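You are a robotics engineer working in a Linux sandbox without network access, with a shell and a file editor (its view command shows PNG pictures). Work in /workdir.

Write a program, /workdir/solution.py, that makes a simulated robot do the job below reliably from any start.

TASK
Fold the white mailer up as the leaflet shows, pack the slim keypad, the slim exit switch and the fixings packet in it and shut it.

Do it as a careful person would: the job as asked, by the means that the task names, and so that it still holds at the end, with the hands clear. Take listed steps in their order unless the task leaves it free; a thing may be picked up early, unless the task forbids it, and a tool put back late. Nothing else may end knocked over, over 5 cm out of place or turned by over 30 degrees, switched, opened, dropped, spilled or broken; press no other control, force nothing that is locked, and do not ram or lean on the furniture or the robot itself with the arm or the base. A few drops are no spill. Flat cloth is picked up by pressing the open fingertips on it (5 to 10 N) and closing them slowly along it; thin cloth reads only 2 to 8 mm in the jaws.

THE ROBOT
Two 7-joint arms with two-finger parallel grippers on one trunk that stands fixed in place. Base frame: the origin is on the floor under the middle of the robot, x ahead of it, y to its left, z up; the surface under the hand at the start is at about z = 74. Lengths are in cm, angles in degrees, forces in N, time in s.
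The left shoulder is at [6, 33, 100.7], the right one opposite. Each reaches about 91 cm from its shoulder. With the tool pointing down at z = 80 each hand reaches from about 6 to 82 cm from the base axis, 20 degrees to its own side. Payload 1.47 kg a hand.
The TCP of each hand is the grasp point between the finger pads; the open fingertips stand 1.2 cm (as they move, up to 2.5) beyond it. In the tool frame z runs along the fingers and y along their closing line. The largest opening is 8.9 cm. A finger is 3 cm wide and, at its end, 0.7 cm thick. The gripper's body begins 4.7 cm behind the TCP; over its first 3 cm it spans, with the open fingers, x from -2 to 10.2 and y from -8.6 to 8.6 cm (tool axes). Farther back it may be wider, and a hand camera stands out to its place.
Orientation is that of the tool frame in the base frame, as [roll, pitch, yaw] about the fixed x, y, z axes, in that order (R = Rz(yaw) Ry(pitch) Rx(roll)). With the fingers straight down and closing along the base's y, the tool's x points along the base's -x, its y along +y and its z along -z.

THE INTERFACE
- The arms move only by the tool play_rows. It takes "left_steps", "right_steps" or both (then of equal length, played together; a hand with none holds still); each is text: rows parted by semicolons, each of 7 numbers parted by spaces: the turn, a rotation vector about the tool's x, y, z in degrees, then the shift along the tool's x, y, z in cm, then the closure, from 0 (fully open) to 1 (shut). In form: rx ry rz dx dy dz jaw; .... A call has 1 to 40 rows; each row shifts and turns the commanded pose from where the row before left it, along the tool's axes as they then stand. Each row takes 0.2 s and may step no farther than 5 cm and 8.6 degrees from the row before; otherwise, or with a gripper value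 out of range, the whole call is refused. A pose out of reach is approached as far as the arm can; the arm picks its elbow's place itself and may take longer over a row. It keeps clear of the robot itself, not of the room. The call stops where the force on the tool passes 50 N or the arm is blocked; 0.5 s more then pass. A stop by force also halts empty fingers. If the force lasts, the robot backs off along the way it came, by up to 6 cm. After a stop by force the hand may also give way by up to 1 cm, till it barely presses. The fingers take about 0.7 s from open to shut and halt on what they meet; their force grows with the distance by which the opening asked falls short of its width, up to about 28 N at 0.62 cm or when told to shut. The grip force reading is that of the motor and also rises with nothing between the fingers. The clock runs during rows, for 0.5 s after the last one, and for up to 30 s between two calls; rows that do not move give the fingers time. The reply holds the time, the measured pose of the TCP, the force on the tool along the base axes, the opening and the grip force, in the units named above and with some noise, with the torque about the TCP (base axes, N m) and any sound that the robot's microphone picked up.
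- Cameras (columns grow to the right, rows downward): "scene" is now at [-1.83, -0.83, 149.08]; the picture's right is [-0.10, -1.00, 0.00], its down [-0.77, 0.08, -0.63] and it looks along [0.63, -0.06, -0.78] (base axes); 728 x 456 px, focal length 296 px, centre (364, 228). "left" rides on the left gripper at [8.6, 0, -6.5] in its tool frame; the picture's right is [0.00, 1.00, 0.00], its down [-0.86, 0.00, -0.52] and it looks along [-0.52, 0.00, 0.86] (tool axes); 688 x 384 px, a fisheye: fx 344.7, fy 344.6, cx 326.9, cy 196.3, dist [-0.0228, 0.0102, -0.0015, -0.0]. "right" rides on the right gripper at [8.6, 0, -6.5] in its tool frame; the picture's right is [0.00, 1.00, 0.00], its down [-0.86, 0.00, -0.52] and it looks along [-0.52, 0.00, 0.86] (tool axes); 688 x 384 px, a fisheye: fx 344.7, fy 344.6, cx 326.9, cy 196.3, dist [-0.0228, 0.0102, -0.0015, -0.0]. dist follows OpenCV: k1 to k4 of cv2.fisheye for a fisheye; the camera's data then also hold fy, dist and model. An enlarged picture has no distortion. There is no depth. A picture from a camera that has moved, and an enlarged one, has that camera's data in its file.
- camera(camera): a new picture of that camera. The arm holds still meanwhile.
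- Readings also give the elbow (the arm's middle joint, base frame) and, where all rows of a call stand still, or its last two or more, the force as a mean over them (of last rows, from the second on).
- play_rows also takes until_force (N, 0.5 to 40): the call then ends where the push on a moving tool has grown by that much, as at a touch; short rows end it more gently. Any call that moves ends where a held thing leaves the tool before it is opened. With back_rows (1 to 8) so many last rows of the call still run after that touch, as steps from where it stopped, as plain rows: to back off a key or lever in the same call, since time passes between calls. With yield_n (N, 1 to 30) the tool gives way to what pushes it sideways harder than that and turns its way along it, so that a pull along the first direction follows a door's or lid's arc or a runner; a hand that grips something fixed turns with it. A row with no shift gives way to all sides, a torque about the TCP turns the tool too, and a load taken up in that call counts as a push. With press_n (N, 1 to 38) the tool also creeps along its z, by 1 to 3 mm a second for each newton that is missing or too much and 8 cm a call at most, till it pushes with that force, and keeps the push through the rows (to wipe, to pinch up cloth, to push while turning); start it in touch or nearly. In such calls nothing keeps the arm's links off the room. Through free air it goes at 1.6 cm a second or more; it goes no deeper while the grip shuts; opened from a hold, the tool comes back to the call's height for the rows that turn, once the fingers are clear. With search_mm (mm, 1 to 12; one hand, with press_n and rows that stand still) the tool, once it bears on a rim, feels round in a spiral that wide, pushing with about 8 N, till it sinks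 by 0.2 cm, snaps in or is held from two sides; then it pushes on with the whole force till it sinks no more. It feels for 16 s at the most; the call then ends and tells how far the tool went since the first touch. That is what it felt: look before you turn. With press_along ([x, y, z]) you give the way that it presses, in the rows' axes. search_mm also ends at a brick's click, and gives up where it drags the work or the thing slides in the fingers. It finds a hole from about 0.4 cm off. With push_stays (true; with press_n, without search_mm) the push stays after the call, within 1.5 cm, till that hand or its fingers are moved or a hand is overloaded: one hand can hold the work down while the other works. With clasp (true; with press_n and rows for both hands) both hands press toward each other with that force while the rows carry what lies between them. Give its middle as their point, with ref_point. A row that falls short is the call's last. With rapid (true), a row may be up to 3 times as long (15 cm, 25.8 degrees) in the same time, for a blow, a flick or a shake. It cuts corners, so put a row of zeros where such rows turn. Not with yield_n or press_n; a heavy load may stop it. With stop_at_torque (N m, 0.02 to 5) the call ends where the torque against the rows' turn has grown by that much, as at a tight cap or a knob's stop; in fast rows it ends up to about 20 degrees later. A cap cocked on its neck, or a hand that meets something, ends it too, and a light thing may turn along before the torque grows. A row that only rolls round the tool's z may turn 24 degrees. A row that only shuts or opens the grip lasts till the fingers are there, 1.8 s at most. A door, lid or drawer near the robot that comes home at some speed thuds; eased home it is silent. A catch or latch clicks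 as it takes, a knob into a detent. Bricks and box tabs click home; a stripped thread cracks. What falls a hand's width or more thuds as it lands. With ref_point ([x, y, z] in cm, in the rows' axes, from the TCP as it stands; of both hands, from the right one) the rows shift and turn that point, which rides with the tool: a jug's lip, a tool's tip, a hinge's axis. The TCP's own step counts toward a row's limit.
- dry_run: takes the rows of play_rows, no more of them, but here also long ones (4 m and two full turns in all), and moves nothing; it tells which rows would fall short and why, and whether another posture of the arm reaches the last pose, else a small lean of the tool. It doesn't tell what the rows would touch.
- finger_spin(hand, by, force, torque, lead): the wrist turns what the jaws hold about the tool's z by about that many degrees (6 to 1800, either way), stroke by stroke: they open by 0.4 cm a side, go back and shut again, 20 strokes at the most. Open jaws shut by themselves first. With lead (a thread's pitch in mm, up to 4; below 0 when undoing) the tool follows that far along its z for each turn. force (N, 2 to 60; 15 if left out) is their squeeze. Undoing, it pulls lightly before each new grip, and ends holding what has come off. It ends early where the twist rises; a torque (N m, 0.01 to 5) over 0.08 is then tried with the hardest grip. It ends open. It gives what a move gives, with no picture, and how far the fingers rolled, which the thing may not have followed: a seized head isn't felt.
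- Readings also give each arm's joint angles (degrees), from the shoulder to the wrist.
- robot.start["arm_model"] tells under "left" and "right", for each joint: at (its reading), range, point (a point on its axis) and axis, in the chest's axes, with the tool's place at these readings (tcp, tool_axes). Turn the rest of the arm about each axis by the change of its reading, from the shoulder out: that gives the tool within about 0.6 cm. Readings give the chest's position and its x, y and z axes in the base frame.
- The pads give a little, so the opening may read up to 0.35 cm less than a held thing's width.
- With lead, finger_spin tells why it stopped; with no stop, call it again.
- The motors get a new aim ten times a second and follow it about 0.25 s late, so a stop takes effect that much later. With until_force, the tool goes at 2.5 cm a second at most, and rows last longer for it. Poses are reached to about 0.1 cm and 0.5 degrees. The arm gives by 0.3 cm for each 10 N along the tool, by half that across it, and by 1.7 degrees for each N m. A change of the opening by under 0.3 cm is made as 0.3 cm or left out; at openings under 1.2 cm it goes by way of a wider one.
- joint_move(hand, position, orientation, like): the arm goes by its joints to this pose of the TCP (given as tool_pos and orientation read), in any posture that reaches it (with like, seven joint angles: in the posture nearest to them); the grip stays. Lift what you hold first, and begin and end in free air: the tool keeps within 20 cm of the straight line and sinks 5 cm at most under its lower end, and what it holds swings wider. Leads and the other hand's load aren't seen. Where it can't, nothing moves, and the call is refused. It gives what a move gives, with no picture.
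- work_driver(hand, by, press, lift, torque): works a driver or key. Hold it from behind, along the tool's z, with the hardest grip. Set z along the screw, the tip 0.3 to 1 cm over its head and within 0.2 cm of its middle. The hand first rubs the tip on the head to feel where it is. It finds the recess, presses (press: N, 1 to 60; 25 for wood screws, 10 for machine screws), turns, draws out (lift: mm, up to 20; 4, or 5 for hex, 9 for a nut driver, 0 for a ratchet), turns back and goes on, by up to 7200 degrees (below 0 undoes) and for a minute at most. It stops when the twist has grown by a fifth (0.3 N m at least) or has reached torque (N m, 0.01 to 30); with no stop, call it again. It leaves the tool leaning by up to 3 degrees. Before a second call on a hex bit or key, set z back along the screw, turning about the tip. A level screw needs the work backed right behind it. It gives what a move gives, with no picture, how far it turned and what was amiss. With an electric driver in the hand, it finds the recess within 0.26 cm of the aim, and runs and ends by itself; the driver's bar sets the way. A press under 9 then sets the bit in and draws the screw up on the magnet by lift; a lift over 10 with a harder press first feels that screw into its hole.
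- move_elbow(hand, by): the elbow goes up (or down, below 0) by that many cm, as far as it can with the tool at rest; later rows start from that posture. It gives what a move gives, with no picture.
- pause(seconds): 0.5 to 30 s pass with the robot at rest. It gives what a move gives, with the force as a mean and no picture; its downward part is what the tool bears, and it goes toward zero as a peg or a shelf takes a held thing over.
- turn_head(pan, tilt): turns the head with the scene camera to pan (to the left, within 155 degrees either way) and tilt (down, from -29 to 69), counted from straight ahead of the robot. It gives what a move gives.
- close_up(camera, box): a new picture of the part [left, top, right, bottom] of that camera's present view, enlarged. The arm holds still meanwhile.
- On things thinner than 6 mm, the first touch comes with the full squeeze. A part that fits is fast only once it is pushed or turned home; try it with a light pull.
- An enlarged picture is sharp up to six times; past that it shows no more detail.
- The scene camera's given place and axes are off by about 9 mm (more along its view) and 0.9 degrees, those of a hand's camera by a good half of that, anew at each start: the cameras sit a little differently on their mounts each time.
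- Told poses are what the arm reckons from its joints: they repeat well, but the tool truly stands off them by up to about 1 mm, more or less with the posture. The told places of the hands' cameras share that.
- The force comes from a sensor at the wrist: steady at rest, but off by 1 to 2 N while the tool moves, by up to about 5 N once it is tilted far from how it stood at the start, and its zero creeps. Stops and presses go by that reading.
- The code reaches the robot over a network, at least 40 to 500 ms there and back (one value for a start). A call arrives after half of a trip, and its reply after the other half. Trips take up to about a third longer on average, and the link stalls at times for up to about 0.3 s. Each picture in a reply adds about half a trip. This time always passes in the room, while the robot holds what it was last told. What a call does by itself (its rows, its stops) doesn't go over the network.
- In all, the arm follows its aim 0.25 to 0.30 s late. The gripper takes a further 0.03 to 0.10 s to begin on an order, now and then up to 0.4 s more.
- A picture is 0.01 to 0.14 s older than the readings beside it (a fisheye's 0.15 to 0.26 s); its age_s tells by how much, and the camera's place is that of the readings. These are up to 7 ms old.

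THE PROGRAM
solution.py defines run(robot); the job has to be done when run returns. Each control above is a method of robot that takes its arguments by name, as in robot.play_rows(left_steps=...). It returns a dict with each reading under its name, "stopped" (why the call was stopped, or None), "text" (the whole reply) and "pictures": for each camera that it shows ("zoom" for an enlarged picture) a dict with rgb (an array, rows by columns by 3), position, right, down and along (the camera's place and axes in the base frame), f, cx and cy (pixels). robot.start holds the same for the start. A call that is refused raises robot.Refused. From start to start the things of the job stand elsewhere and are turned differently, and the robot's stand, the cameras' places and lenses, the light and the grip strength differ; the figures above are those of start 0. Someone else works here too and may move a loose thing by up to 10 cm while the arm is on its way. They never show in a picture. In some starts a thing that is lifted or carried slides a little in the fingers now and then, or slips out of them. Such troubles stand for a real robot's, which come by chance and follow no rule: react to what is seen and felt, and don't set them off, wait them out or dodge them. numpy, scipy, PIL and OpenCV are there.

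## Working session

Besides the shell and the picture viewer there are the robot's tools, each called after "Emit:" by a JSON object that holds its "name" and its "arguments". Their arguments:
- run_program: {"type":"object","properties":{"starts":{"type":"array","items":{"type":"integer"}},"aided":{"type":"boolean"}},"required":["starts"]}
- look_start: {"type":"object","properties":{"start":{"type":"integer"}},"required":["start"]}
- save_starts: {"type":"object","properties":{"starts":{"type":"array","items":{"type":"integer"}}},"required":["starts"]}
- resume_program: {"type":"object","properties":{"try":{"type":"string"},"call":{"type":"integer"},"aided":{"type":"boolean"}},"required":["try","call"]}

Start 0 reads:
time_s: 0.0
left_tool_pos: [37.43, 11.58, 107.53]
left_orientation: [-180.0, 0.0, -180.0]
left_contact_force: [0.0, 0.0, 0.0]
left_moment: [0.0, 0.0, 0.0]
left_width: 8.88
left_grasp_force: 0.2
left_joint angles: [60.7, -20.9, -21.7, 118.3, -7.7, 81.2, -138.5]
left_elbow: [4.81, 39.11, 129.78]
right_tool_pos: [50.22, -22.72, 98.8]
right_orientation: [179.9, -0.1, -179.8]
right_contact_force: [0.0, 0.0, 0.0]
right_moment: [0.0, 0.0, 0.0]
right_width: 8.88
right_grasp_force: 0.0
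right_joint angles: [77.1, -7.9, -61.3, 117.4, -7.4, 66.6, -161.2]
right_elbow: [10.2, -35.5, 130.09]
chest position: [0.0, 0.0, 100.68]
chest axes: [[1.0, 0.0, 0.0], [0.0, 1.0, 0.0], [0.0, 0.0, 1.0]]
head pan, tilt: [-5.7, 51.1]
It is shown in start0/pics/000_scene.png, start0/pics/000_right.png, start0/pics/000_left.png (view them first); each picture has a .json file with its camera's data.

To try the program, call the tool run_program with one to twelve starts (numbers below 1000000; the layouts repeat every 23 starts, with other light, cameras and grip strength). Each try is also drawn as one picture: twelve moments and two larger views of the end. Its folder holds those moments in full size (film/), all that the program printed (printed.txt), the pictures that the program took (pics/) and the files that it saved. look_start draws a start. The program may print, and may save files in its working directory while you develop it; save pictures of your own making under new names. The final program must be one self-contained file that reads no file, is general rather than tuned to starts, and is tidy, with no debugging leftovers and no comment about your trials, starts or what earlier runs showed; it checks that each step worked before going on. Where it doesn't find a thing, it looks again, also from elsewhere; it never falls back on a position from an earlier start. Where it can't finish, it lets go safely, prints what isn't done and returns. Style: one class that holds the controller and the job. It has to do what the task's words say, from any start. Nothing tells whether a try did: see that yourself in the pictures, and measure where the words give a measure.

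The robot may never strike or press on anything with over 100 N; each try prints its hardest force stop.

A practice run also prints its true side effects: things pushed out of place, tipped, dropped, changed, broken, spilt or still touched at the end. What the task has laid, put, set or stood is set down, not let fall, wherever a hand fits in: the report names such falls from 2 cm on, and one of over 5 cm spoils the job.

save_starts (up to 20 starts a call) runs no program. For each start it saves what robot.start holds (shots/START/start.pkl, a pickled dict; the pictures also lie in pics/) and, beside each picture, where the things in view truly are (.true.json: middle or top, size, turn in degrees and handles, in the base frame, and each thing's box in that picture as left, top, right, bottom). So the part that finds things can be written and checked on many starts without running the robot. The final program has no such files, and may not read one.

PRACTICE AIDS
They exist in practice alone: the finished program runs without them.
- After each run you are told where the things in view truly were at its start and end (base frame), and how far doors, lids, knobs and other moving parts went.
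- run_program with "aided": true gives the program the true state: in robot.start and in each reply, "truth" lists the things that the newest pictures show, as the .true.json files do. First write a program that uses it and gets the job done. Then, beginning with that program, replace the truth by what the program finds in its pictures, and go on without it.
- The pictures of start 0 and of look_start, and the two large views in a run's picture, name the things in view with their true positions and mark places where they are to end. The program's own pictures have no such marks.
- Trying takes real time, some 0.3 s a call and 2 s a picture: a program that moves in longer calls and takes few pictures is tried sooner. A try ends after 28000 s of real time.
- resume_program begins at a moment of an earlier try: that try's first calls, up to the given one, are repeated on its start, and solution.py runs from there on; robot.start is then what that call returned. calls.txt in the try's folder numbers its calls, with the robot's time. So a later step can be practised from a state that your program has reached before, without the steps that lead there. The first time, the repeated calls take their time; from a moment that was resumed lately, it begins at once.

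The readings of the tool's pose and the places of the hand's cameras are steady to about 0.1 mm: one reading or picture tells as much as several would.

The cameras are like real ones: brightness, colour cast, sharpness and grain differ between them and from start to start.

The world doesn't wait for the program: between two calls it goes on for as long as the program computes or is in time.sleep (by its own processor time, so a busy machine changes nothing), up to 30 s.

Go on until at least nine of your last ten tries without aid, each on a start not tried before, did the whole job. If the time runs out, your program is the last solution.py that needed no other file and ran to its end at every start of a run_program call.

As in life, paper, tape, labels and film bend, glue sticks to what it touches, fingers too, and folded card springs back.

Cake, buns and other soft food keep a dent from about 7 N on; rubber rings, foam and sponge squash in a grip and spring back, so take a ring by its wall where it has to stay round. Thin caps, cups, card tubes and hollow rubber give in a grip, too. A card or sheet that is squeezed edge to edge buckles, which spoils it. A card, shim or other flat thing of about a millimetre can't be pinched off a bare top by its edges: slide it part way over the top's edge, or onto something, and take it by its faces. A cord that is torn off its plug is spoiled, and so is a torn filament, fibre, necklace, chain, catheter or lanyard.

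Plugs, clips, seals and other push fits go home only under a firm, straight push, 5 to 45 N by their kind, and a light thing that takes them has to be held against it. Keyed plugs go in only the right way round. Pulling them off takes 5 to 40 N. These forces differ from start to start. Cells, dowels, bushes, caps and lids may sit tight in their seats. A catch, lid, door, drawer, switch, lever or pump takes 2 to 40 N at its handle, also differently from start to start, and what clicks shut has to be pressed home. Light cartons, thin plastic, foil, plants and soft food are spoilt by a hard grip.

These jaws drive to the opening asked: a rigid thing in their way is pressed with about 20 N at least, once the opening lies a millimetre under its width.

```bash
cd /workdir && ls -laR . | head -50 && cat start0/pics/*.json; nproc; free -g
```

```text
.:
total 16
drwxr-xr-x  4 agent agent 4096 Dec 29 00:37 .
drwxr-xr-x 22 root  root  4096 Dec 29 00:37 ..
drwxr-xr-x  2 agent agent 4096 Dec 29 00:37 pics
drwxr-xr-x  3 agent agent 4096 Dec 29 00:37 start0

./pics:
total 8
drwxr-xr-x 2 agent agent 4096 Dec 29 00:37 .
drwxr-xr-x 4 agent agent 4096 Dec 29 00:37 ..

./start0:
total 12
drwxr-xr-x 3 agent agent 4096 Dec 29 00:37 .
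drwxr-xr-x 4 agent agent 4096 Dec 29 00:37 ..
drwxr-xr-x 2 agent agent 4096 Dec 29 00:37 pics

./start0/pics:
total 1196
drwxr-xr-x 2 agent agent   4096 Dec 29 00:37 .
drwxr-xr-x 3 agent agent   4096 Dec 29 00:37 ..
-rw-r--r-- 1 agent agent    268 Jan  1  1970 000_left.json
-rw-r--r-- 1 agent agent 415845 Jan  1  1970 000_left.png
-rw-r--r-- 1 agent agent    269 Jan  1  1970 000_right.json
-rw-r--r-- 1 agent agent 371632 Jan  1  1970 000_right.png
-rw-r--r-- 1 agent agent    195 Jan  1  1970 000_scene.json
-rw-r--r-- 1 agent agent 412672 Jan  1  1970 000_scene.png
{"position": [28.8, 11.41, 113.96], "right": [0.0007, 1.0, 0.0001], "down": [0.8555, -0.0006, 0.5177], "along": [0.5177, -0.0003, -0.8555], "f": 344.7, "cx": 326.9, "cy": 196.3, "fy": 344.6, "dist": [-0.0228, 0.0102, -0.0015, -0.0], "model": "fisheye", "age_s": 0.187}{"position": [41.58, -22.71, 105.29], "right": [-0.0023, 1.0, 0.0015], "down": [0.8566, 0.0012, 0.5159], "along": [0.5159, 0.0025, -0.8566], "f": 344.7, "cx": 326.9, "cy": 196.3, "fy": 344.6, "dist": [-0.0228, 0.0102, -0.0015, -0.0], "model": "fisheye", "age_s": 0.188}{"position": [-1.83, -0.83, 149.08], "right": [-0.0989, -0.9951, 0.0], "down": [-0.7742, 0.077, -0.6283], "along": [0.6252, -0.0621, -0.778], "f": 295.5, "cx": 364.0, "cy": 228.0, "age_s": 0.033}2
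               total        used        free      shared  buff/cache   available
Mem:               3           0           3           0           0           3
Swap:              0           0           0
```

View /workdir/start0/pics/000_scene.png

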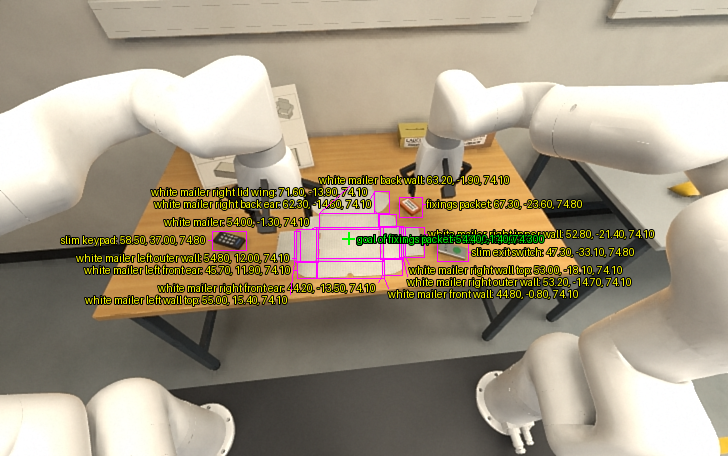

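View /workdir/start0/pics/000_right.png

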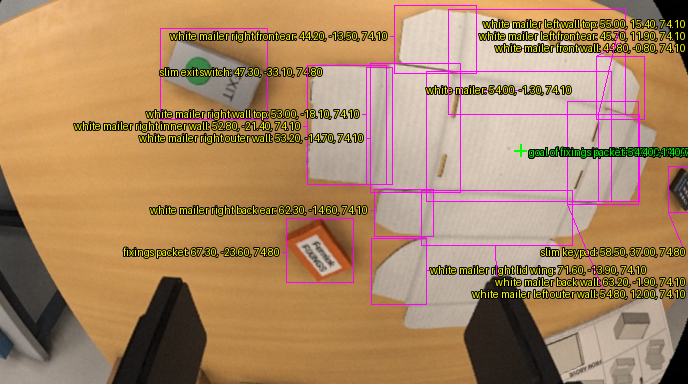

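View /workdir/start0/pics/000_left.png

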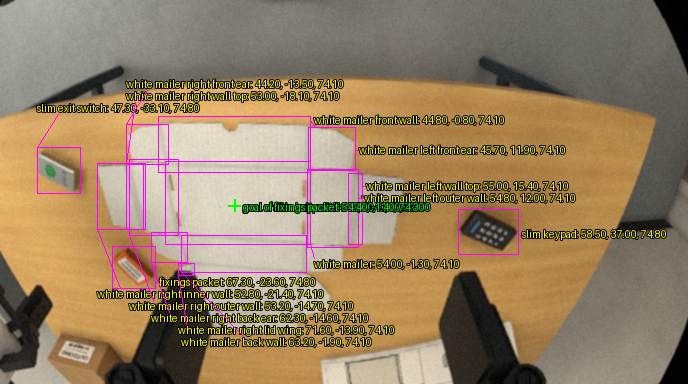

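Emit:
{"name": "save_starts", "arguments": {"starts": [0,1,2,3,4,5,6,7,8,9,10,11]}}

```text
shots/0: start.pkl, pics/000_scene.true.json, pics/000_right.true.json, pics/000_left.true.json
shots/1: start.pkl, pics/000_scene.true.json, pics/000_right.true.json, pics/000_left.true.json
shots/2: start.pkl, pics/000_scene.true.json, pics/000_right.true.json, pics/000_left.true.json
shots/3: start.pkl, pics/000_scene.true.json, pics/000_right.true.json, pics/000_left.true.json
shots/4: start.pkl, pics/000_scene.true.json, pics/000_right.true.json, pics/000_left.true.json
shots/5: start.pkl, pics/000_scene.true.json, pics/000_right.true.json, pics/000_left.true.json
shots/6: start.pkl, pics/000_scene.true.json, pics/000_right.true.json, pics/000_left.true.json
shots/7: start.pkl, pics/000_scene.true.json, pics/000_right.true.json, pics/000_left.true.json
shots/8: start.pkl, pics/000_scene.true.json, pics/000_right.true.json, pics/000_left.true.json
shots/9: start.pkl, pics/000_scene.true.json, pics/000_right.true.json, pics/000_left.true.json
shots/10: start.pkl, pics/000_scene.true.json, pics/000_right.true.json, pics/000_left.true.json
shots/11: start.pkl, pics/000_scene.true.json, pics/000_right.true.json, pics/000_left.true.json
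```

Emit:
{"name": "save_starts", "arguments": {"starts": [12,13,14,15,16,17,18,19,20,21,22]}}

```text
shots/12: start.pkl, pics/000_scene.true.json, pics/000_right.true.json, pics/000_left.true.json
shots/13: start.pkl, pics/000_scene.true.json, pics/000_right.true.json, pics/000_left.true.json
shots/14: start.pkl, pics/000_scene.true.json, pics/000_right.true.json, pics/000_left.true.json
shots/15: start.pkl, pics/000_scene.true.json, pics/000_right.true.json, pics/000_left.true.json
shots/16: start.pkl, pics/000_scene.true.json, pics/000_right.true.json, pics/000_left.true.json
shots/17: start.pkl, pics/000_scene.true.json, pics/000_right.true.json, pics/000_left.true.json
shots/18: start.pkl, pics/000_scene.true.json, pics/000_right.true.json, pics/000_left.true.json
shots/19: start.pkl, pics/000_scene.true.json, pics/000_right.true.json, pics/000_left.true.json
shots/20: start.pkl, pics/000_scene.true.json, pics/000_right.true.json, pics/000_left.true.json
shots/21: start.pkl, pics/000_scene.true.json, pics/000_right.true.json, pics/000_left.true.json
shots/22: start.pkl, pics/000_scene.true.json, pics/000_right.true.json, pics/000_left.true.json
```

```bash
cd /workdir && ls shots/0 shots/0/pics && cat shots/0/pics/000_scene.true.json | head -c 6000; python3 -c "
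import pickle
d=pickle.load(open('shots/0/start.pkl','rb'))
for k,v in d.items():
    if k=='pictures':
        for kk,vv in v.items(): print(kk,{a:(b if a!='rgb' else b.shape) for a,b in vv.items()})
    else: print(k,':',v)
"
```

```text
shots/0:
pics
start.pkl

shots/0/pics:
000_left.json
000_left.png
000_left.true.json
000_right.json
000_right.png
000_right.true.json
000_scene.json
000_scene.png
000_scene.true.json
{"time_s": 0.0, "things": [{"name": "white mailer", "centre": [54.0, -1.3, 74.1], "size": [20.6, 12.3, 0.3], "yaw": -93.0, "tilt": 0, "foot_top_z": [74.0, 74.3], "box": [316, 227, 383, 261]}, {"name": "slim keypad", "centre": [58.5, 37.0, 74.8], "size": [4.4, 9.6, 1.7], "yaw": 156.0, "tilt": 0, "foot_top_z": [74.0, 75.7], "box": [212, 231, 246, 250]}, {"name": "white mailer inside", "top": [54.4, -1.4, 74.3], "size": [16.2, 9.6], "yaw": -93.0}, {"name": "slim exit switch", "centre": [47.3, -33.1, 74.8], "size": [4.2, 8.6, 1.6], "yaw": -26.0, "tilt": 0, "foot_top_z": [74.0, 75.5], "box": [437, 241, 468, 261]}, {"name": "fixings packet", "centre": [67.3, -23.6, 74.8], "size": [4.6, 7.0, 1.6], "yaw": -59.0, "tilt": 0, "foot_top_z": [74.0, 75.6], "box": [399, 197, 422, 217]}, {"name": "white mailer right inner wall", "centre": [52.8, -21.4, 74.1], "handles": [[52.6, -23.6, 74.1]], "moves": "turns", "axis": [-1.0, 0.06, 0.0], "pivot": [53.0, -18.4, 74.1], "now": 0.0, "shut_open": [90.0, 0.0], "box": [401, 227, 424, 257]}, {"name": "white mailer right wall top", "centre": [53.0, -18.1, 74.1], "moves": "turns", "axis": [-1.0, 0.06, 0.0], "pivot": [53.0, -17.8, 74.1], "now": 0.0, "shut_open": [90.0, 0.0], "box": [399, 227, 405, 257]}, {"name": "white mailer right outer wall", "centre": [53.2, -14.7, 74.1], "moves": "turns", "axis": [-1.0, 0.06, 0.0], "pivot": [53.4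, -11.7, 74.1], "now": 0.0, "shut_open": [90.0, 0.0], "box": [380, 226, 403, 259]}, {"name": "white mailer right front ear", "centre": [44.2, -13.5, 74.1], "handles": [[44.4, -15.8, 74.1]], "moves": "turns", "axis": [-1.0, 0.06, 0.0], "pivot": [44.1, -10.8, 74.1], "now": -0.0, "shut_open": [90.0, 0.0], "box": [382, 258, 402, 275]}, {"name": "white mailer right back ear", "centre": [62.3, -14.6, 74.1], "handles": [[61.7, -16.8, 74.1]], "moves": "turns", "axis": [-1.0, 0.06, 0.0], "pivot": [62.6, -11.9, 74.1], "now": 0.0, "shut_open": [90.0, 0.0], "box": [378, 214, 396, 227]}, {"name": "white mailer front wall", "centre": [44.8, -0.8, 74.1], "moves": "turns", "axis": [0.06, 1.0, 0.0], "pivot": [47.8, -1.0, 74.1], "now": 0.0, "shut_open": [90.0, 0.0], "box": [316, 258, 384, 278]}, {"name": "white mailer right lid wing", "centre": [71.6, -13.9, 74.1], "handles": [[72.8, -16.1, 74.1]], "moves": "turns", "axis": [-1.0, 0.06, 0.0], "pivot": [71.5, -11.6, 74.1], "now": 0.0, "shut_open": [90.0, 0.0], "box": [374, 191, 389, 213]}, {"name": "white mailer left front ear", "centre": [45.7, 11.9, 74.1], "handles": [[46.2, 14.1, 74.1]], "moves": "turns", "axis": [1.0, -0.06, 0.0], "pivot": [45.3, 9.2, 74.1], "now": -0.0, "shut_open": [90.0, 0.0], "box": [297, 261, 317, 278]}, {"name": "white mailer back wall", "centre": [63.2, -1.9, 74.1], "moves": "turns", "axis": [-0.06, -1.0, 0.0], "pivot": [60.1, -1.7, 74.1], "now": -0.0, "shut_open": [90.0, 0.0], "box": [319, 213, 379, 229]}, {"name": "white mailer left outer wall", "centre": [54.8, 12.0, 74.1], "moves": "turns", "axis": [1.0, -0.06, 0.0], "pivot": [54.6, 9.0, 74.1], "now": 0.0, "shut_open": [90.0, 0.0], "box": [296, 229, 318, 262]}, {"name": "white mailer left wall top", "centre": [55.0, 15.4, 74.1], "moves": "turns", "axis": [1.0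, -0.06, 0.0], "pivot": [54.9, 15.1, 74.1], "now": 0.0, "shut_open": [90.0, 0.0], "box": [294, 231, 300, 261]}]}stopped : None
text : time_s: 0.0
left_tool_pos: [37.43, 11.58, 107.53]
left_orientation: [-180.0, 0.0, -180.0]
left_contact_force: [0.0, 0.0, 0.0]
left_moment: [0.0, 0.0, 0.0]
left_width: 8.88
left_grasp_force: 0.2
left_joint angles: [60.7, -20.9, -21.7, 118.3, -7.7, 81.2, -138.5]
left_elbow: [4.81, 39.11, 129.78]
right_tool_pos: [50.22, -22.72, 98.8]
right_orientation: [179.9, -0.1, -179.8]
right_contact_force: [0.0, 0.0, 0.0]
right_moment: [0.0, 0.0, 0.0]
right_width: 8.88
right_grasp_force: 0.0
right_joint angles: [77.1, -7.9, -61.3, 117.4, -7.4, 66.6, -161.2]
right_elbow: [10.2, -35.5, 130.09]
chest position: [0.0, 0.0, 100.68]
chest axes: [[1.0, 0.0, 0.0], [0.0, 1.0, 0.0], [0.0, 0.0, 1.0]]
head pan, tilt: [-5.7, 51.1]
time_s : 0.0
left_tool_pos : [37.43, 11.58, 107.53]
left_orientation : [-180.0, 0.0, -180.0]
left_contact_force : [0.0, 0.0, 0.0]
left_moment : [0.0, 0.0, 0.0]
left_width : 8.88
left_grasp_force : 0.2
left_joint angles : [60.7, -20.9, -21.7, 118.3, -7.7, 81.2, -138.5]
left_elbow : [4.81, 39.11, 129.78]
right_tool_pos : [50.22, -22.72, 98.8]
right_orientation : [179.9, -0.1, -179.8]
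right_contact_force : [0.0, 0.0, 0.0]
right_moment : [0.0, 0.0, 0.0]
right_width : 8.88
right_grasp_force : 0.0
right_joint angles : [77.1, -7.9, -61.3, 117.4, -7.4, 66.6, -161.2]
right_elbow : [10.2, -35.5, 130.09]
chest position : [0.0, 0.0, 100.68]
chest axes : [[1.0, 0.0, 0.0], [0.0, 1.0, 0.0], [0.0, 0.0, 1.0]]
head pan, tilt : [-5.7, 51.1]
scene {'position': array([ -1.83,  -0.83, 149.08]), 'right': array([-0.0989, -0.9951,  0.    ]), 'down': array([-0.7742,  0.077 , -0.6283]), 'along': array([ 0.6252, -0.0621, -0.778 ]), 'f': 295.5, 'cx': 364.0, 'cy': 228.0, 'age_s': 0.033, 'rgb': (456, 728, 3)}
right {'position': array([ 41.58, -22.71, 105.29]), 'right': array([-0.0023,  1.    ,  0.0015]), 'down': array([0.8566, 0.0012, 0.5159]), 'along': array([ 0.5159,  0.0025, -0.8566]), 'f': 344.7, 'cx': 326.9, 'cy': 196.3, 'fy': 344.6, 'dist': array([-0.0228,  0.0102, -0.0015, -0.    ]), 'model': 'fisheye', 'age_s': 0.188, 'rgb': (384, 688, 3)}
left {'position': array([ 28.8 ,  11.41, 113.96]), 'right': array([7.e-04, 1.e+00, 1.e-04]), 'down': array([ 8.555e-01, -6.000e-04,  5.177e-01]), 'along': array([ 5.177e-01, -3.000e-04, -8.555e-01]), 'f': 344.7, 'cx': 326.9, 'cy': 196.3, 'fy': 344.6, 'dist': array([-0.0228,  0.0102, -0.0015, -0.    ]), 'model': 'fisheye', 'age_s': 0.187, 'rgb': (384, 688, 3)}
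arm_model : {'left': {'at': [60.73, -20.86, -21.67, 118.3, -7.66, 81.25, -138.47], 'range': [[-175.0, 175.0], [-116.0, 118.0], [-175.0, 175.0], [-3.0, 181.0], [-175.0, 175.0], [-95.0, 178.0], [-175.0, 175.0]], 'point': [[6.0, 33.0, 0.0], [6.0, 33.0, 0.0], [0.9, 42.1, 27.38], [4.82, 39.07, 29.12], [31.72, 16.63, 31.51], [31.72, 16.63, 31.51], [37.41, 11.59, 21.82]], 'axis': [[0.0, 0.0, -1.0], [0.8724, 0.4889, 0.0], [0.1741, -0.3106, -0.9345], [0.642, 0.7553, -0.1315], [-0.74, 0.6553, 0.1517], [0.663, 0.7486, 0.0003], [-0.0006, 0.0001, 1.0]], 'slides': [False, False, False, False, False, False, False], 'tcp': [37.42, 11.58, 6.84], 'tool_axes': [[-1.0, 0.0, -0.0006], [0.0, 1.0, -0.0001], [0.0006, -0.0001, -1.0]]}, 'right': {'at': [77.08, -7.86, -61.3, 117.41, -7.4, 66.62, -161.2], 'range': [[-175.0, 175.0], [-116.0, 118.0], [-175.0, 175.0], [-3.0, 181.0], [-175.0, 175.0], [-95.0, 178.0], [-175.0, 175.0]], 'point': [[6.0, -33.0, 0.0], [6.0, -33.0, 0.0], [5.1, -36.9, 29.02], [10.15, -35.5, 29.37], [43.08, -25.22, 22.8], [43.08, -25.22, 22.8], [50.25, -22.74, 13.09]], 'axis': [[0.0, 0.0, 1.0], [-0.9747, 0.2235, 0.0], [-0.0306, -0.1333, 0.9906], [-0.2739, 0.9543, 0.1199], [0.8675, 0.2989, -0.3977], [-0.3251, 0.9457, 0.0018], [-0.0015, 0.0013, -1.0]], 'slides': [False, False, False, False, False, False, False], 'tcp': [50.23, -22.72, -1.89], 'tool_axes': [[-1.0, -0.0029, 0.0015], [-0.0029, 1.0, 0.0014], [-0.0015, 0.0013, -1.0]]}}
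```

```bash
cd /workdir && cat > summ.py <<'EOF'
import json,pickle,glob
for s in range(23):
    T={}
    for c in ['scene','left','right']:
        for t in json.load(open(f'shots/{s}/pics/000_{c}.true.json'))['things']:
            T[t['name']]=t
    d=pickle.load(open(f'shots/{s}/start.pkl','rb'))
    print(s, 'L',d['left_tool_pos'],'R',d['right_tool_pos'],d['head pan, tilt'],d['chest position'])
    for n,t in T.items():
        if 'size' in t: print('    ',n,t.get('centre',t.get('top')),t['size'],t['yaw'])
    if s==0: print(list(T))
EOF
python3 summ.py
```

```text
0 L [37.43, 11.58, 107.53] R [50.22, -22.72, 98.8] [-5.7, 51.1] [0.0, 0.0, 100.68]
     white mailer [54.0, -1.3, 74.1] [20.6, 12.3, 0.3] -93.0
     slim keypad [58.5, 37.0, 74.8] [4.4, 9.6, 1.7] 156.0
     white mailer inside [54.4, -1.4, 74.3] [16.2, 9.6] -93.0
     slim exit switch [47.3, -33.1, 74.8] [4.2, 8.6, 1.6] -26.0
     fixings packet [67.3, -23.6, 74.8] [4.6, 7.0, 1.6] -59.0
['white mailer', 'slim keypad', 'white mailer inside', 'slim exit switch', 'fixings packet', 'white mailer right inner wall', 'white mailer right wall top', 'white mailer right outer wall', 'white mailer right front ear', 'white mailer right back ear', 'white mailer front wall', 'white mailer right lid wing', 'white mailer left front ear', 'white mailer back wall', 'white mailer left outer wall', 'white mailer left wall top']
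1 L [45.09, 10.48, 99.78] R [54.8, -34.76, 100.8] [2.1, 52.2] [0.02, -0.0, 100.7]
     white mailer [56.2, 0.9, 74.1] [20.6, 12.3, 0.3] 73.0
     slim keypad [65.9, 33.1, 74.8] [4.4, 9.6, 1.7] 62.0
     white mailer inside [55.8, 1.1, 74.3] [16.2, 9.6] 73.0
     slim exit switch [47.2, -31.7, 74.8] [4.2, 8.6, 1.6] 60.0
     fixings packet [57.9, -36.9, 74.8] [4.6, 7.0, 1.6] -20.0
2 L [40.14, 23.09, 103.58] R [44.76, -11.85, 104.06] [2.4, 47.3] [-0.0, -0.01, 100.7]
     white mailer [69.4, 21.3, 74.1] [20.6, 12.3, 0.3] 83.0
     slim keypad [61.7, 49.1, 74.8] [4.4, 9.6, 1.7] 101.0
     white mailer inside [69.0, 21.4, 74.3] [16.2, 9.6] 83.0
     slim exit switch [79.6, -13.9, 74.8] [4.2, 8.6, 1.6] 72.0
     fixings packet [53.3, -27.4, 74.8] [4.6, 7.0, 1.6] -59.0
3 L [43.65, 15.39, 100.58] R [60.23, -25.1, 98.01] [4.5, 53.4] [-0.0, 0.01, 100.7]
     white mailer [50.3, 5.3, 74.1] [20.6, 12.3, 0.3] -122.0
     slim keypad [56.1, 40.3, 74.8] [4.4, 9.6, 1.7] 53.0
     white mailer inside [50.6, 5.1, 74.3] [16.2, 9.6] -122.0
     slim exit switch [51.1, -28.6, 74.8] [4.2, 8.6, 1.6] -105.0
     fixings packet [65.3, -25.5, 74.8] [4.6, 7.0, 1.6] 5.0
4 L [44.06, 14.22, 102.69] R [39.92, -23.45, 108.3] [-4.0, 51.6] [-0.0, -0.01, 100.7]
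     white mailer [52.4, -5.8, 74.1] [20.6, 12.3, 0.3] -53.0
     slim keypad [65.2, 32.7, 74.8] [4.4, 9.6, 1.7] -139.0
     white mailer inside [52.7, -5.6, 74.3] [16.2, 9.6] -53.0
     slim exit switch [53.7, -42.8, 74.8] [4.2, 8.6, 1.6] 80.0
     fixings packet [68.8, -33.7, 74.8] [4.6, 7.0, 1.6] -17.0
5 L [53.56, 19.08, 97.3] R [40.47, -22.48, 105.06] [-1.5, 50.5] [-0.0, 0.0, 100.71]
     white mailer [50.2, 2.5, 74.1] [20.6, 12.3, 0.3] -69.0
     slim keypad [52.2, 30.3, 74.8] [4.4, 9.6, 1.7] 30.0
     white mailer inside [50.5, 2.6, 74.3] [16.2, 9.6] -69.0
     slim exit switch [80.6, -24.2, 74.8] [4.2, 8.6, 1.6] 37.0
     fixings packet [65.4, -24.8, 74.8] [4.6, 7.0, 1.6] -4.0
6 L [44.29, 13.42, 101.87] R [40.16, -22.87, 103.66] [-7.5, 49.8] [0.02, 0.01, 100.71]
     white mailer [50.9, -9.3, 74.1] [20.6, 12.3, 0.3] -79.0
     slim keypad [55.9, 27.7, 74.8] [4.4, 9.6, 1.7] -167.0
     white mailer inside [51.3, -9.2, 74.3] [16.2, 9.6] -79.0
     slim exit switch [50.7, -37.0, 74.8] [4.2, 8.6, 1.6] 119.0
     fixings packet [77.4, -32.4, 74.8] [4.6, 7.0, 1.6] -166.0
7 L [39.43, 24.21, 108.17] R [44.15, -13.93, 105.58] [8.9, 52.3] [-0.02, -0.0, 100.69]
     white mailer [49.7, 6.0, 74.1] [20.6, 12.3, 0.3] -99.0
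     slim keypad [55.3, 40.3, 74.8] [4.4, 9.6, 1.7] 38.0
     white mailer inside [50.1, 5.9, 74.3] [16.2, 9.6] -99.0
     slim exit switch [56.6, -19.0, 74.8] [4.2, 8.6, 1.6] -27.0
     fixings packet [71.9, -17.5, 74.8] [4.6, 7.0, 1.6] -33.0
8 L [42.34, 18.73, 107.12] R [41.25, -20.98, 102.64] [7.5, 49.4] [0.01, -0.0, 100.7]
     white mailer [58.8, -4.0, 74.1] [20.6, 12.3, 0.3] -85.0
     slim keypad [57.7, 45.0, 74.8] [4.4, 9.6, 1.7] 20.0
     white mailer inside [59.2, -4.0, 74.3] [16.2, 9.6] -85.0
     slim exit switch [73.6, -20.8, 74.8] [4.2, 8.6, 1.6] 169.0
     fixings packet [72.9, -31.4, 74.8] [4.6, 7.0, 1.6] 156.0
9 L [42.64, 17.86, 99.89] R [43.76, -15.12, 103.98] [11.2, 50.6] [-0.01, 0.02, 100.69]
     white mailer [61.6, 8.0, 74.1] [20.6, 12.3, 0.3] 36.0
     slim keypad [57.2, 53.3, 74.8] [4.4, 9.6, 1.7] 21.0
     white mailer inside [61.4, 8.4, 74.3] [16.2, 9.6] 36.0
     slim exit switch [56.5, -31.0, 74.8] [4.2, 8.6, 1.6] -2.0
     fixings packet [59.2, -14.6, 74.8] [4.6, 7.0, 1.6] -76.0
10 L [44.82, 11.58, 102.45] R [42.2, -19.03, 104.92] [-4.7, 51.3] [-0.0, 0.01, 100.71]
     white mailer [56.0, 2.5, 74.1] [20.6, 12.3, 0.3] -88.0
     slim keypad [68.2, 25.1, 74.8] [4.4, 9.6, 1.7] 137.0
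     white mailer inside [56.4, 2.5, 74.3] [16.2, 9.6] -88.0
     slim exit switch [44.8, -36.2, 74.8] [4.2, 8.6, 1.6] 122.0
     fixings packet [76.1, -25.8, 74.8] [4.6, 7.0, 1.6] 82.0
11 L [37.37, 11.71, 106.98] R [42.81, -17.63, 101.23] [-0.1, 52.4] [-0.01, 0.01, 100.7]
     white mailer [48.9, 3.2, 74.1] [20.6, 12.3, 0.3] -101.0
     slim keypad [64.9, 29.3, 74.8] [4.4, 9.6, 1.7] 49.0
     white mailer inside [49.3, 3.1, 74.3] [16.2, 9.6] -101.0
     slim exit switch [63.3, -27.9, 74.8] [4.2, 8.6, 1.6] -65.0
     fixings packet [66.7, -18.9, 74.8] [4.6, 7.0, 1.6] -84.0
12 L [48.87, 21.56, 100.13] R [44.11, -13.99, 102.19] [2.6, 53.3] [0.01, 0.0, 100.69]
     white mailer [55.5, 1.3, 74.1] [20.6, 12.3, 0.3] 40.0
     slim keypad [57.0, 48.1, 74.8] [4.4, 9.6, 1.7] -88.0
     white mailer inside [55.3, 1.6, 74.3] [16.2, 9.6] 40.0
     slim exit switch [44.2, -22.4, 74.8] [4.2, 8.6, 1.6] 161.0
     fixings packet [52.9, -29.3, 74.8] [4.6, 7.0, 1.6] 163.0
13 L [44.02, 14.36, 103.09] R [41.06, -21.43, 103.23] [1.4, 49.4] [-0.01, -0.01, 100.69]
     white mailer [56.5, 3.9, 74.1] [20.6, 12.3, 0.3] -113.0
     slim keypad [66.9, 39.4, 74.8] [4.4, 9.6, 1.7] 9.0
     white mailer inside [56.9, 3.8, 74.3] [16.2, 9.6] -113.0
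     slim exit switch [52.6, -28.5, 74.8] [4.2, 8.6, 1.6] -33.0
     fixings packet [76.0, -23.6, 74.8] [4.6, 7.0, 1.6] 97.0
14 L [45.39, 9.0, 103.34] R [50.58, -30.78, 99.44] [0.8, 51.0] [-0.0, 0.01, 100.7]
     white mailer [55.3, -2.8, 74.1] [20.6, 12.3, 0.3] -114.0
     slim keypad [55.0, 27.3, 74.8] [4.4, 9.6, 1.7] -140.0
     white mailer inside [55.7, -3.0, 74.3] [16.2, 9.6] -114.0
     slim exit switch [45.3, -37.6, 74.8] [4.2, 8.6, 1.6] -140.0
     fixings packet [87.2, -21.6, 74.8] [4.6, 7.0, 1.6] 126.0
15 L [43.66, 15.28, 105.01] R [39.3, -24.43, 107.45] [-1.9, 50.7] [0.01, 0.01, 100.71]
     white mailer [56.8, -1.1, 74.1] [20.6, 12.3, 0.3] -119.0
     slim keypad [69.3, 35.6, 74.8] [4.4, 9.6, 1.7] 148.0
     white mailer inside [57.2, -1.3, 74.3] [16.2, 9.6] -119.0
     slim exit switch [68.1, -32.3, 74.8] [4.2, 8.6, 1.6] 52.0
     fixings packet [54.1, -36.7, 74.8] [4.6, 7.0, 1.6] 67.0
16 L [42.33, 18.79, 100.69] R [42.54, -18.41, 105.53] [-1.1, 51.8] [0.01, 0.01, 100.69]
     white mailer [59.6, 6.7, 74.1] [20.6, 12.3, 0.3] 152.0
     slim keypad [53.7, 33.2, 74.8] [4.4, 9.6, 1.7] 67.0
     white mailer inside [59.4, 6.3, 74.3] [16.2, 9.6] 152.0
     slim exit switch [67.8, -34.1, 74.8] [4.2, 8.6, 1.6] -136.0
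     fixings packet [53.1, -31.2, 74.8] [4.6, 7.0, 1.6] -163.0
17 L [42.72, 17.77, 102.0] R [44.37, -13.12, 105.51] [4.3, 50.3] [-0.02, -0.0, 100.69]
     white mailer [47.4, 4.5, 74.1] [20.6, 12.3, 0.3] -79.0
     slim keypad [57.8, 43.3, 74.8] [4.4, 9.6, 1.7] 155.0
     white mailer inside [47.8, 4.5, 74.3] [16.2, 9.6] -79.0
     slim exit switch [51.4, -23.8, 74.8] [4.2, 8.6, 1.6] -44.0
     fixings packet [79.6, -8.2, 74.8] [4.6, 7.0, 1.6] 61.0
18 L [54.88, 32.13, 99.36] R [44.37, -13.14, 102.81] [2.4, 49.2] [0.01, -0.01, 100.7]
     white mailer [59.5, 8.7, 74.1] [20.6, 12.3, 0.3] -131.0
     slim keypad [58.5, 36.7, 74.8] [4.4, 9.6, 1.7] 10.0
     white mailer inside [59.8, 8.4, 74.3] [16.2, 9.6] -131.0
     slim exit switch [59.2, -20.4, 74.8] [4.2, 8.6, 1.6] 3.0
     fixings packet [71.0, -24.8, 74.8] [4.6, 7.0, 1.6] -177.0
19 L [45.68, 25.59, 103.85] R [49.2, -17.27, 98.54] [-6.6, 39.2] [-0.01, -0.01, 100.71]
     white mailer [59.2, 21.8, 74.1] [20.6, 12.3, 0.3] -175.0
     slim keypad [71.5, 46.5, 74.8] [4.4, 9.6, 1.7] 103.0
     white mailer inside [59.3, 21.4, 74.3] [16.2, 9.6] -175.0
     slim exit switch [65.2, -23.3, 74.8] [4.2, 8.6, 1.6] -98.0
     fixings packet [50.9, -35.5, 74.8] [4.6, 7.0, 1.6] 1.0
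20 L [37.82, 9.84, 106.75] R [56.0, -32.14, 102.57] [1.3, 51.2] [-0.01, -0.01, 100.69]
     white mailer [50.3, 1.2, 74.1] [20.6, 12.3, 0.3] -92.0
     slim keypad [54.0, 34.9, 74.8] [4.4, 9.6, 1.7] -97.0
     white mailer inside [50.7, 1.2, 74.3] [16.2, 9.6] -92.0
     slim exit switch [59.8, -38.0, 74.8] [4.2, 8.6, 1.6] -170.0
     fixings packet [70.2, -21.0, 74.8] [4.6, 7.0, 1.6] 12.0
21 L [44.18, 13.81, 101.49] R [54.49, -24.66, 100.3] [0.3, 51.7] [-0.01, 0.01, 100.69]
     white mailer [56.2, -2.8, 74.1] [20.6, 12.3, 0.3] -114.0
     slim keypad [72.4, 41.2, 74.8] [4.4, 9.6, 1.7] 179.0
     white mailer inside [56.6, -3.0, 74.3] [16.2, 9.6] -114.0
     slim exit switch [70.0, -30.4, 74.8] [4.2, 8.6, 1.6] -72.0
     fixings packet [50.3, -34.6, 74.8] [4.6, 7.0, 1.6] -61.0
22 L [43.1, 16.75, 102.26] R [44.37, -13.1, 105.04] [5.2, 49.1] [0.01, -0.0, 100.7]
     white mailer [60.3, 10.4, 74.1] [20.6, 12.3, 0.3] -70.0
     slim keypad [64.5, 36.8, 74.8] [4.4, 9.6, 1.7] -139.0
     white mailer inside [60.6, 10.5, 74.3] [16.2, 9.6] -70.0
     slim exit switch [61.6, -34.4, 74.8] [4.2, 8.6, 1.6] -69.0
     fixings packet [59.0, -23.6, 74.8] [4.6, 7.0, 1.6] 173.0
```

```bash
cd /workdir && python3 -c "
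from PIL import Image
ims=[Image.open(f'shots/{s}/pics/000_scene.png').crop((84,40,644,340)) for s in range(12)]
W=Image.new('RGB',(560*3,300*4))
for i,im in enumerate(ims): W.paste(im,((i%3)*560,(i//3)*300))
W.save('pics/sheet0.png')
"
```

```text
(no output)
```

View /workdir/pics/sheet0.png

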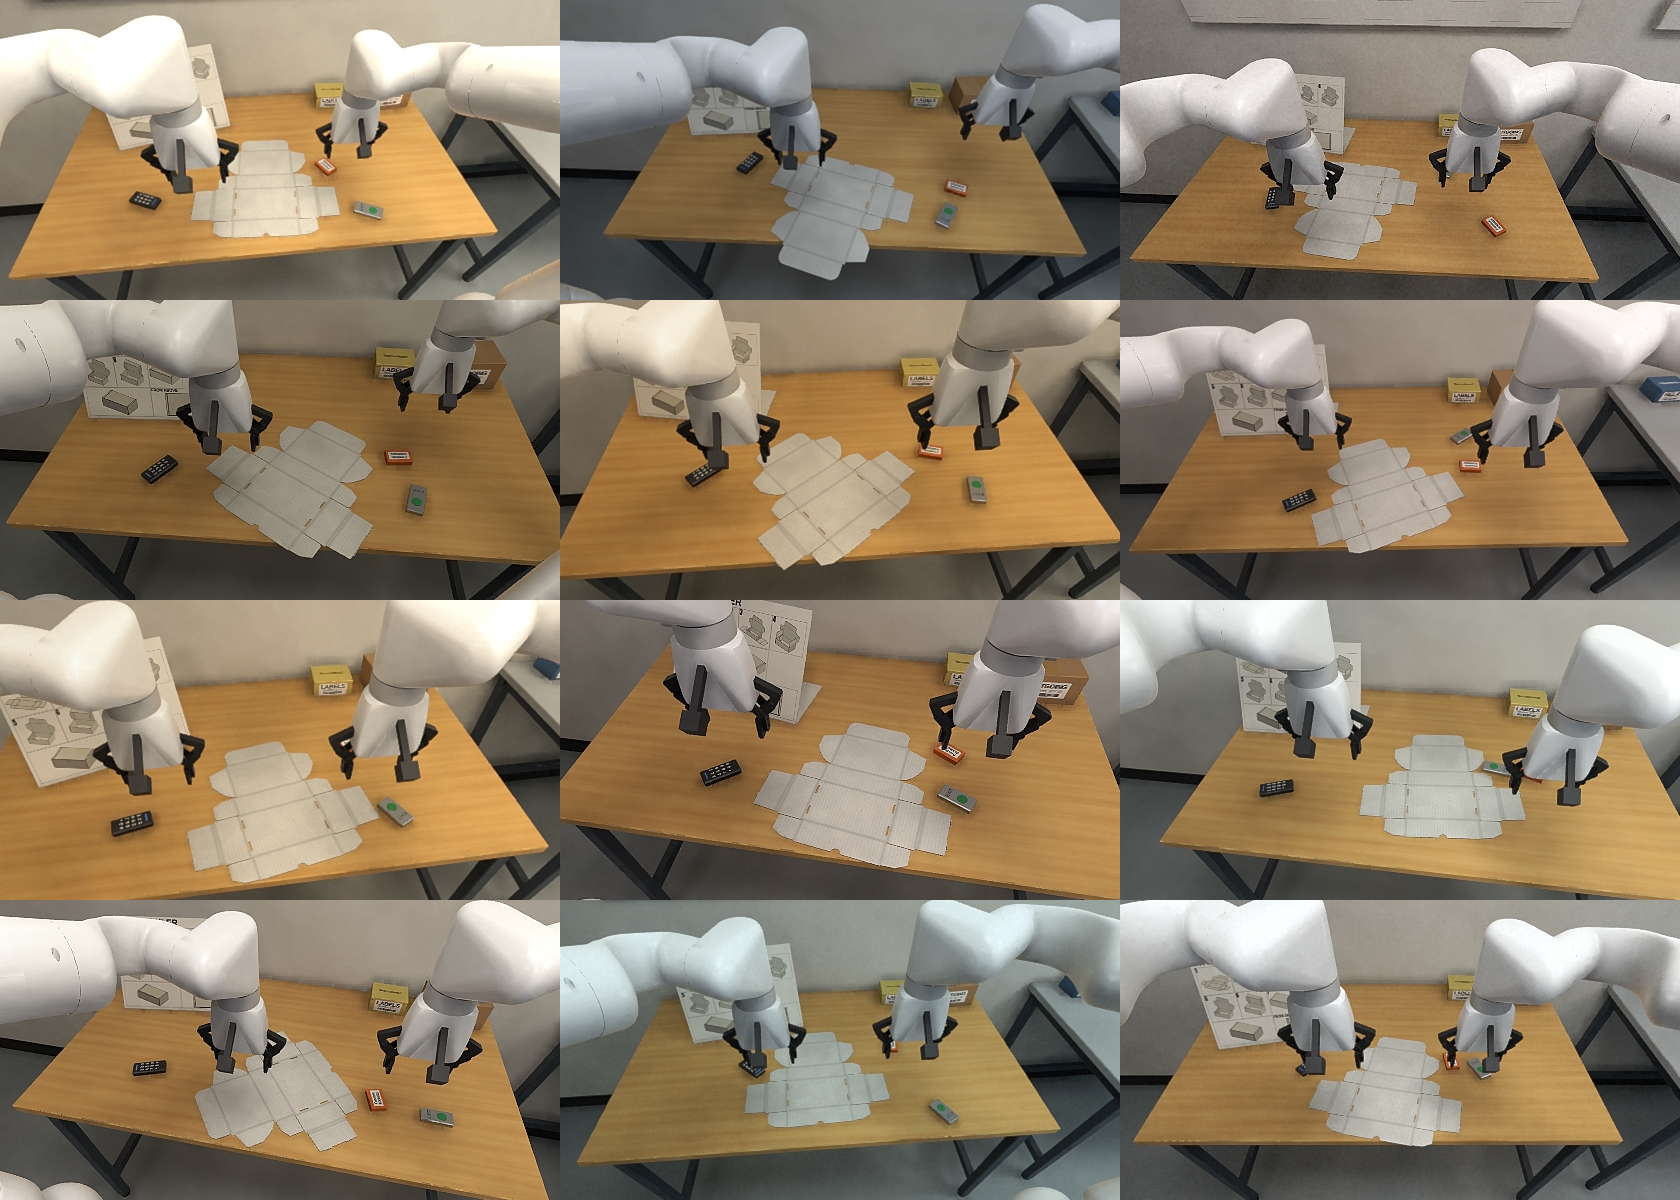

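```bash
cd /workdir && cat > solution.py <<'EOF'
import numpy as np, os, sys, json
from scipy.spatial.transform import Rotation as Rot
def pose(r,h):
    return np.array(r[h+'_tool_pos'],float), Rot.from_euler('xyz',r[h+'_orientation'],degrees=True).as_matrix()
def rows(p0,R0,p1,R1,n,jaw):
    out=[];rv=Rot.from_matrix(R0.T@R1).as_rotvec()/n;R=R0
    for i in range(n):
        d=R.T@(p1-p0)/n
        out.append(' '.join('%.4f'%v for v in [*np.degrees(rv),*d,jaw]))
        R=R@Rot.from_rotvec(rv).as_matrix()
    return ';'.join(out)
def run(robot):
    print(os.getcwd(), os.listdir('.'), sys.path, sys.version)
    try: print(os.listdir('/workdir'))
    except Exception as e: print(e)
    r=robot.start
    print(json.dumps(r.get('truth')))
    D=np.diag([-1.,1,-1])
    pl,Rl=pose(r,'left');pr,Rr=pose(r,'right')
    r=robot.play_rows(left_steps=rows(pl,Rl,np.array([35,55,100.]),D,12,0),right_steps=rows(pr,Rr,np.array([35,-55,100.]),D,12,0))
    print(r['text']); print(r.keys(), r['pictures'].keys())
    r=robot.camera(camera='scene')
    print(json.dumps(r.get('truth')))
    r=robot.close_up(camera='scene',box=[180,70,330,200])
    print(r['text'])
    r=robot.close_up(camera='scene',box=[260,180,440,290])
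    pl,Rl=pose(r,'left')
    R1=Rot.from_euler('y',-35,degrees=True).as_matrix()@D
    r=robot.play_rows(left_steps=rows(pl,Rl,np.array([68,38,105.]),R1,14,0))
    print(r['text'])
    r=robot.camera(camera='left')
    r=robot.close_up(camera='left',box=[150,50,500,350])
    r=robot.close_up(camera='left',box=[0,0,688,384])
EOF
```

```text
(no output)
```

Emit:
{"name": "run_program", "arguments": {"starts": [0], "aided": true}}

```text
start 0: the program crashed; ended at 5 s after 4 calls; force stops 0; side effects: none; picture: runs/003_start0/film.png
truly, at the start (base frame, cm): white mailer middle [54.0, -1.3, 74.1], turned -93.0 degrees; slim keypad middle [58.5, 37.0, 74.8], turned 156.0 degrees; white mailer inside top [54.4, -1.4, 74.3], turned -93.0 degrees; slim exit switch middle [47.3, -33.1, 74.8], turned -26.0 degrees; fixings packet middle [67.3, -23.6, 74.8], turned -59.0 degrees; white mailer right inner wall middle [52.8, -21.4, 74.1], turned to 0.0 degrees (shut 90.0, open 0.0); white mailer right wall top middle [53.0, -18.1, 74.1], turned to 0.0 degrees (shut 90.0, open 0.0); white mailer right outer wall middle [53.2, -14.7, 74.1], turned to 0.0 degrees (shut 90.0, open 0.0); white mailer right front ear middle [44.2, -13.5, 74.1], turned to -0.0 degrees (shut 90.0, open 0.0); white mailer right back ear middle [62.3, -14.6, 74.1], turned to 0.0 degrees (shut 90.0, open 0.0); white mailer front wall middle [44.8, -0.8, 74.1], turned to 0.0 degrees (shut 90.0, open 0.0); white mailer right lid wing middle [71.6, -13.9, 74.1], turned to 0.0 degrees (shut 90.0, open 0.0); white mailer left front ear middle [45.7, 11.9, 74.1], turned to -0.0 degrees (shut 90.0, open 0.0); white mailer back wall middle [63.2, -1.9, 74.1], turned to -0.0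 degrees (shut 90.0, open 0.0); white mailer left outer wall middle [54.8, 12.0, 74.1], turned to 0.0 degrees (shut 90.0, open 0.0); white mailer left wall top middle [55.0, 15.4, 74.1], turned to 0.0 degrees (shut 90.0, open 0.0)
truly, at the end (base frame, cm): white mailer middle [54.0, -1.3, 74.1], turned -93.0 degrees; slim keypad middle [58.5, 37.0, 74.8], turned 156.0 degrees; white mailer inside top [54.4, -1.4, 74.3], turned -93.0 degrees; slim exit switch middle [47.3, -33.1, 74.8], turned -26.0 degrees; fixings packet middle [67.3, -23.6, 74.8], turned -59.0 degrees
truly, parts that move: white mailer right inner wall turns from 90 (shut) to 0 (open) degrees: 0 at the start, 0 to 0 on the way, 0 at the end; white mailer right wall top turns from 90 (shut) to 0 (open) degrees: 0 at the start, 0 to 0 on the way, 0 at the end; white mailer right outer wall turns from 90 (shut) to 0 (open) degrees: 0 at the start, 0 to 0 on the way, 0 at the end; white mailer right front ear turns from 90 (shut) to 0 (open) degrees: -0 at the start, -0 to -0 on the way, -0 at the end; white mailer right back ear turns from 90 (shut) to 0 (open) degrees: 0 at the start, 0 to 0 on the way, 0 at the end; white mailer front wall turns from 90 (shut) to 0 (open) degrees: 0 at the start, 0 to 0 on the way, 0 at the end; white mailer right lid wing turns from 90 (shut) to 0 (open) degrees: 0 at the start, 0 to 0 on the way, 0 at the end; white mailer left front ear turns from 90 (shut) to 0 (open) degrees: -0 at the start, -0 to -0 on the way, -0 at the end
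, 0.1, -0.4]
left_moment: [-0.02, 0.03, 0.0]
left_width: 8.88
left_grasp_force: 0.0
left_joint angles: [50.2, -63.5, -57.6, 128.2, -49.5, 95.8, -171.7]
left_elbow: [-6.59, 54.99, 116.3]
right_tool_pos: [34.93, -54.97, 100.03]
right_orientation: [180.0, 0.0, -179.8]
right_contact_force: [0.3, 0.1, -0.2]
right_moment: [-0.01, 0.04, -0.02]
right_width: 8.88
right_grasp_force: 0.0
right_joint angles: [49.8, -63.2, -57.7, 128.2, -49.3, 95.5, -172.3]
right_elbow: [-6.7, -54.91, 116.4]
left joints allow a turn about the tool's z of: [20.0, -360.0]
right joints allow a turn about the tool's z of: [360.0, -20.0]
chest position: [0.0, 0.0, 100.68]
chest axes: [[1.0, 0.0, 0.0], [0.0, 1.0, 0.0], [0.0, 0.0, 1.0]]
head pan, tilt: [-5.7, 51.1]
dict_keys(['stopped', 'text', 'time_s', 'left_tool_pos', 'left_orientation', 'left_contact_force', 'left_moment', 'left_width', 'left_grasp_force', 'left_joint angles', 'left_elbow', 'right_tool_pos', 'right_orientation', 'right_contact_force', 'right_moment', 'right_width', 'right_grasp_force', 'right_joint angles', 'right_elbow', "left joints allow a turn about the tool's z of", "right joints allow a turn about the tool's z of", 'chest position', 'chest axes', 'head pan, tilt', 'truth', 'pictures']) dict_keys([])
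[{"name": "white mailer", "centre": [54.0, -1.3, 74.1], "size": [20.6, 12.3, 0.3], "yaw": -93.0, "tilt": 0, "foot_top_z": [74.0, 74.3]}, {"name": "slim keypad", "centre": [58.5, 37.0, 74.8], "size": [4.4, 9.6, 1.7], "yaw": 156.0, "tilt": 0, "foot_top_z": [74.0, 75.7]}, {"name": "white mailer inside", "top": [54.4, -1.4, 74.3], "size": [16.2, 9.6], "yaw": -93.0}, {"name": "slim exit switch", "centre": [47.3, -33.1, 74.8], "size": [4.2, 8.6, 1.6], "yaw": -26.0, "tilt": 0, "foot_top_z": [74.0, 75.5]}, {"name": "fixings packet", "centre": [67.3, -23.6, 74.8], "size": [4.6, 7.0, 1.6], "yaw": -59.0, "tilt": 0, "foot_top_z": [74.0, 75.6]}]
3.51 times; it has an f, cx and cy of its own
Traceback (most recent call last):
  File "solution.py", line 27, in run
    pl,Rl=pose(r,'left')
          ~~~~^^^^^^^^^^
  File "solution.py", line 4, in pose
    return np.array(r[h+'_tool_pos'],float), Rot.from_euler('xyz',r[h+'_orientation'],degrees=True).as_matrix()
                    ~^^^^^^^^^^^^^^^
KeyError: 'left_tool_pos'
```

```bash
cd /workdir && ls -R runs/003_start0; cat runs/003_start0/calls.txt | cut -c1-300; head -c 1500 runs/003_start0/printed.txt
```

```text
runs/003_start0:
calls.txt
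film
film.png
pics
printed.txt
solution.py

runs/003_start0/film:
00_0s.png
01_0s.png
02_0s.png
03_4s.png
04_4s.png
05_4s.png
06_4s.png
07_4s.png
08_4s.png
09_5s.png
10_5s.png
11_5s.png

runs/003_start0/pics:
000_left.json
000_left.png
000_right.json
000_right.png
000_scene.json
000_scene.png
002_scene.json
002_scene.png
003_zoom.json
003_zoom.png
004_zoom.json
004_zoom.png
1 3.9 s play_rows
2 4.2 s camera
3 4.6 s close_up
4 5.0 s close_up
['shots', 'solution.py', 'pics', 'start0', 'runs', 'summ.py']
[{"name": "white mailer", "centre": [54.0, -1.3, 74.1], "size": [20.6, 12.3, 0.3], "yaw": -93.0, "tilt": 0, "foot_top_z": [74.0, 74.3]}, {"name": "slim keypad", "centre": [58.5, 37.0, 74.8], "size": [4.4, 9.6, 1.7], "yaw": 156.0, "tilt": 0, "foot_top_z": [74.0, 75.7]}, {"name": "white mailer inside", "top": [54.4, -1.4, 74.3], "size": [16.2, 9.6], "yaw": -93.0}, {"name": "slim exit switch", "centre": [47.3, -33.1, 74.8], "size": [4.2, 8.6, 1.6], "yaw": -26.0, "tilt": 0, "foot_top_z": [74.0, 75.5]}, {"name": "fixings packet", "centre": [67.3, -23.6, 74.8], "size": [4.6, 7.0, 1.6], "yaw": -59.0, "tilt": 0, "foot_top_z": [74.0, 75.6]}, {"name": "white mailer right inner wall", "centre": [52.8, -21.4, 74.1], "handles": [[52.6, -23.6, 74.1]], "moves": "turns", "axis": [-1.0, 0.06, 0.0], "pivot": [53.0, -18.4, 74.1], "now": 0.0, "shut_open": [90.0, 0.0]}, {"name": "white mailer right wall top", "centre": [53.0, -18.1
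```

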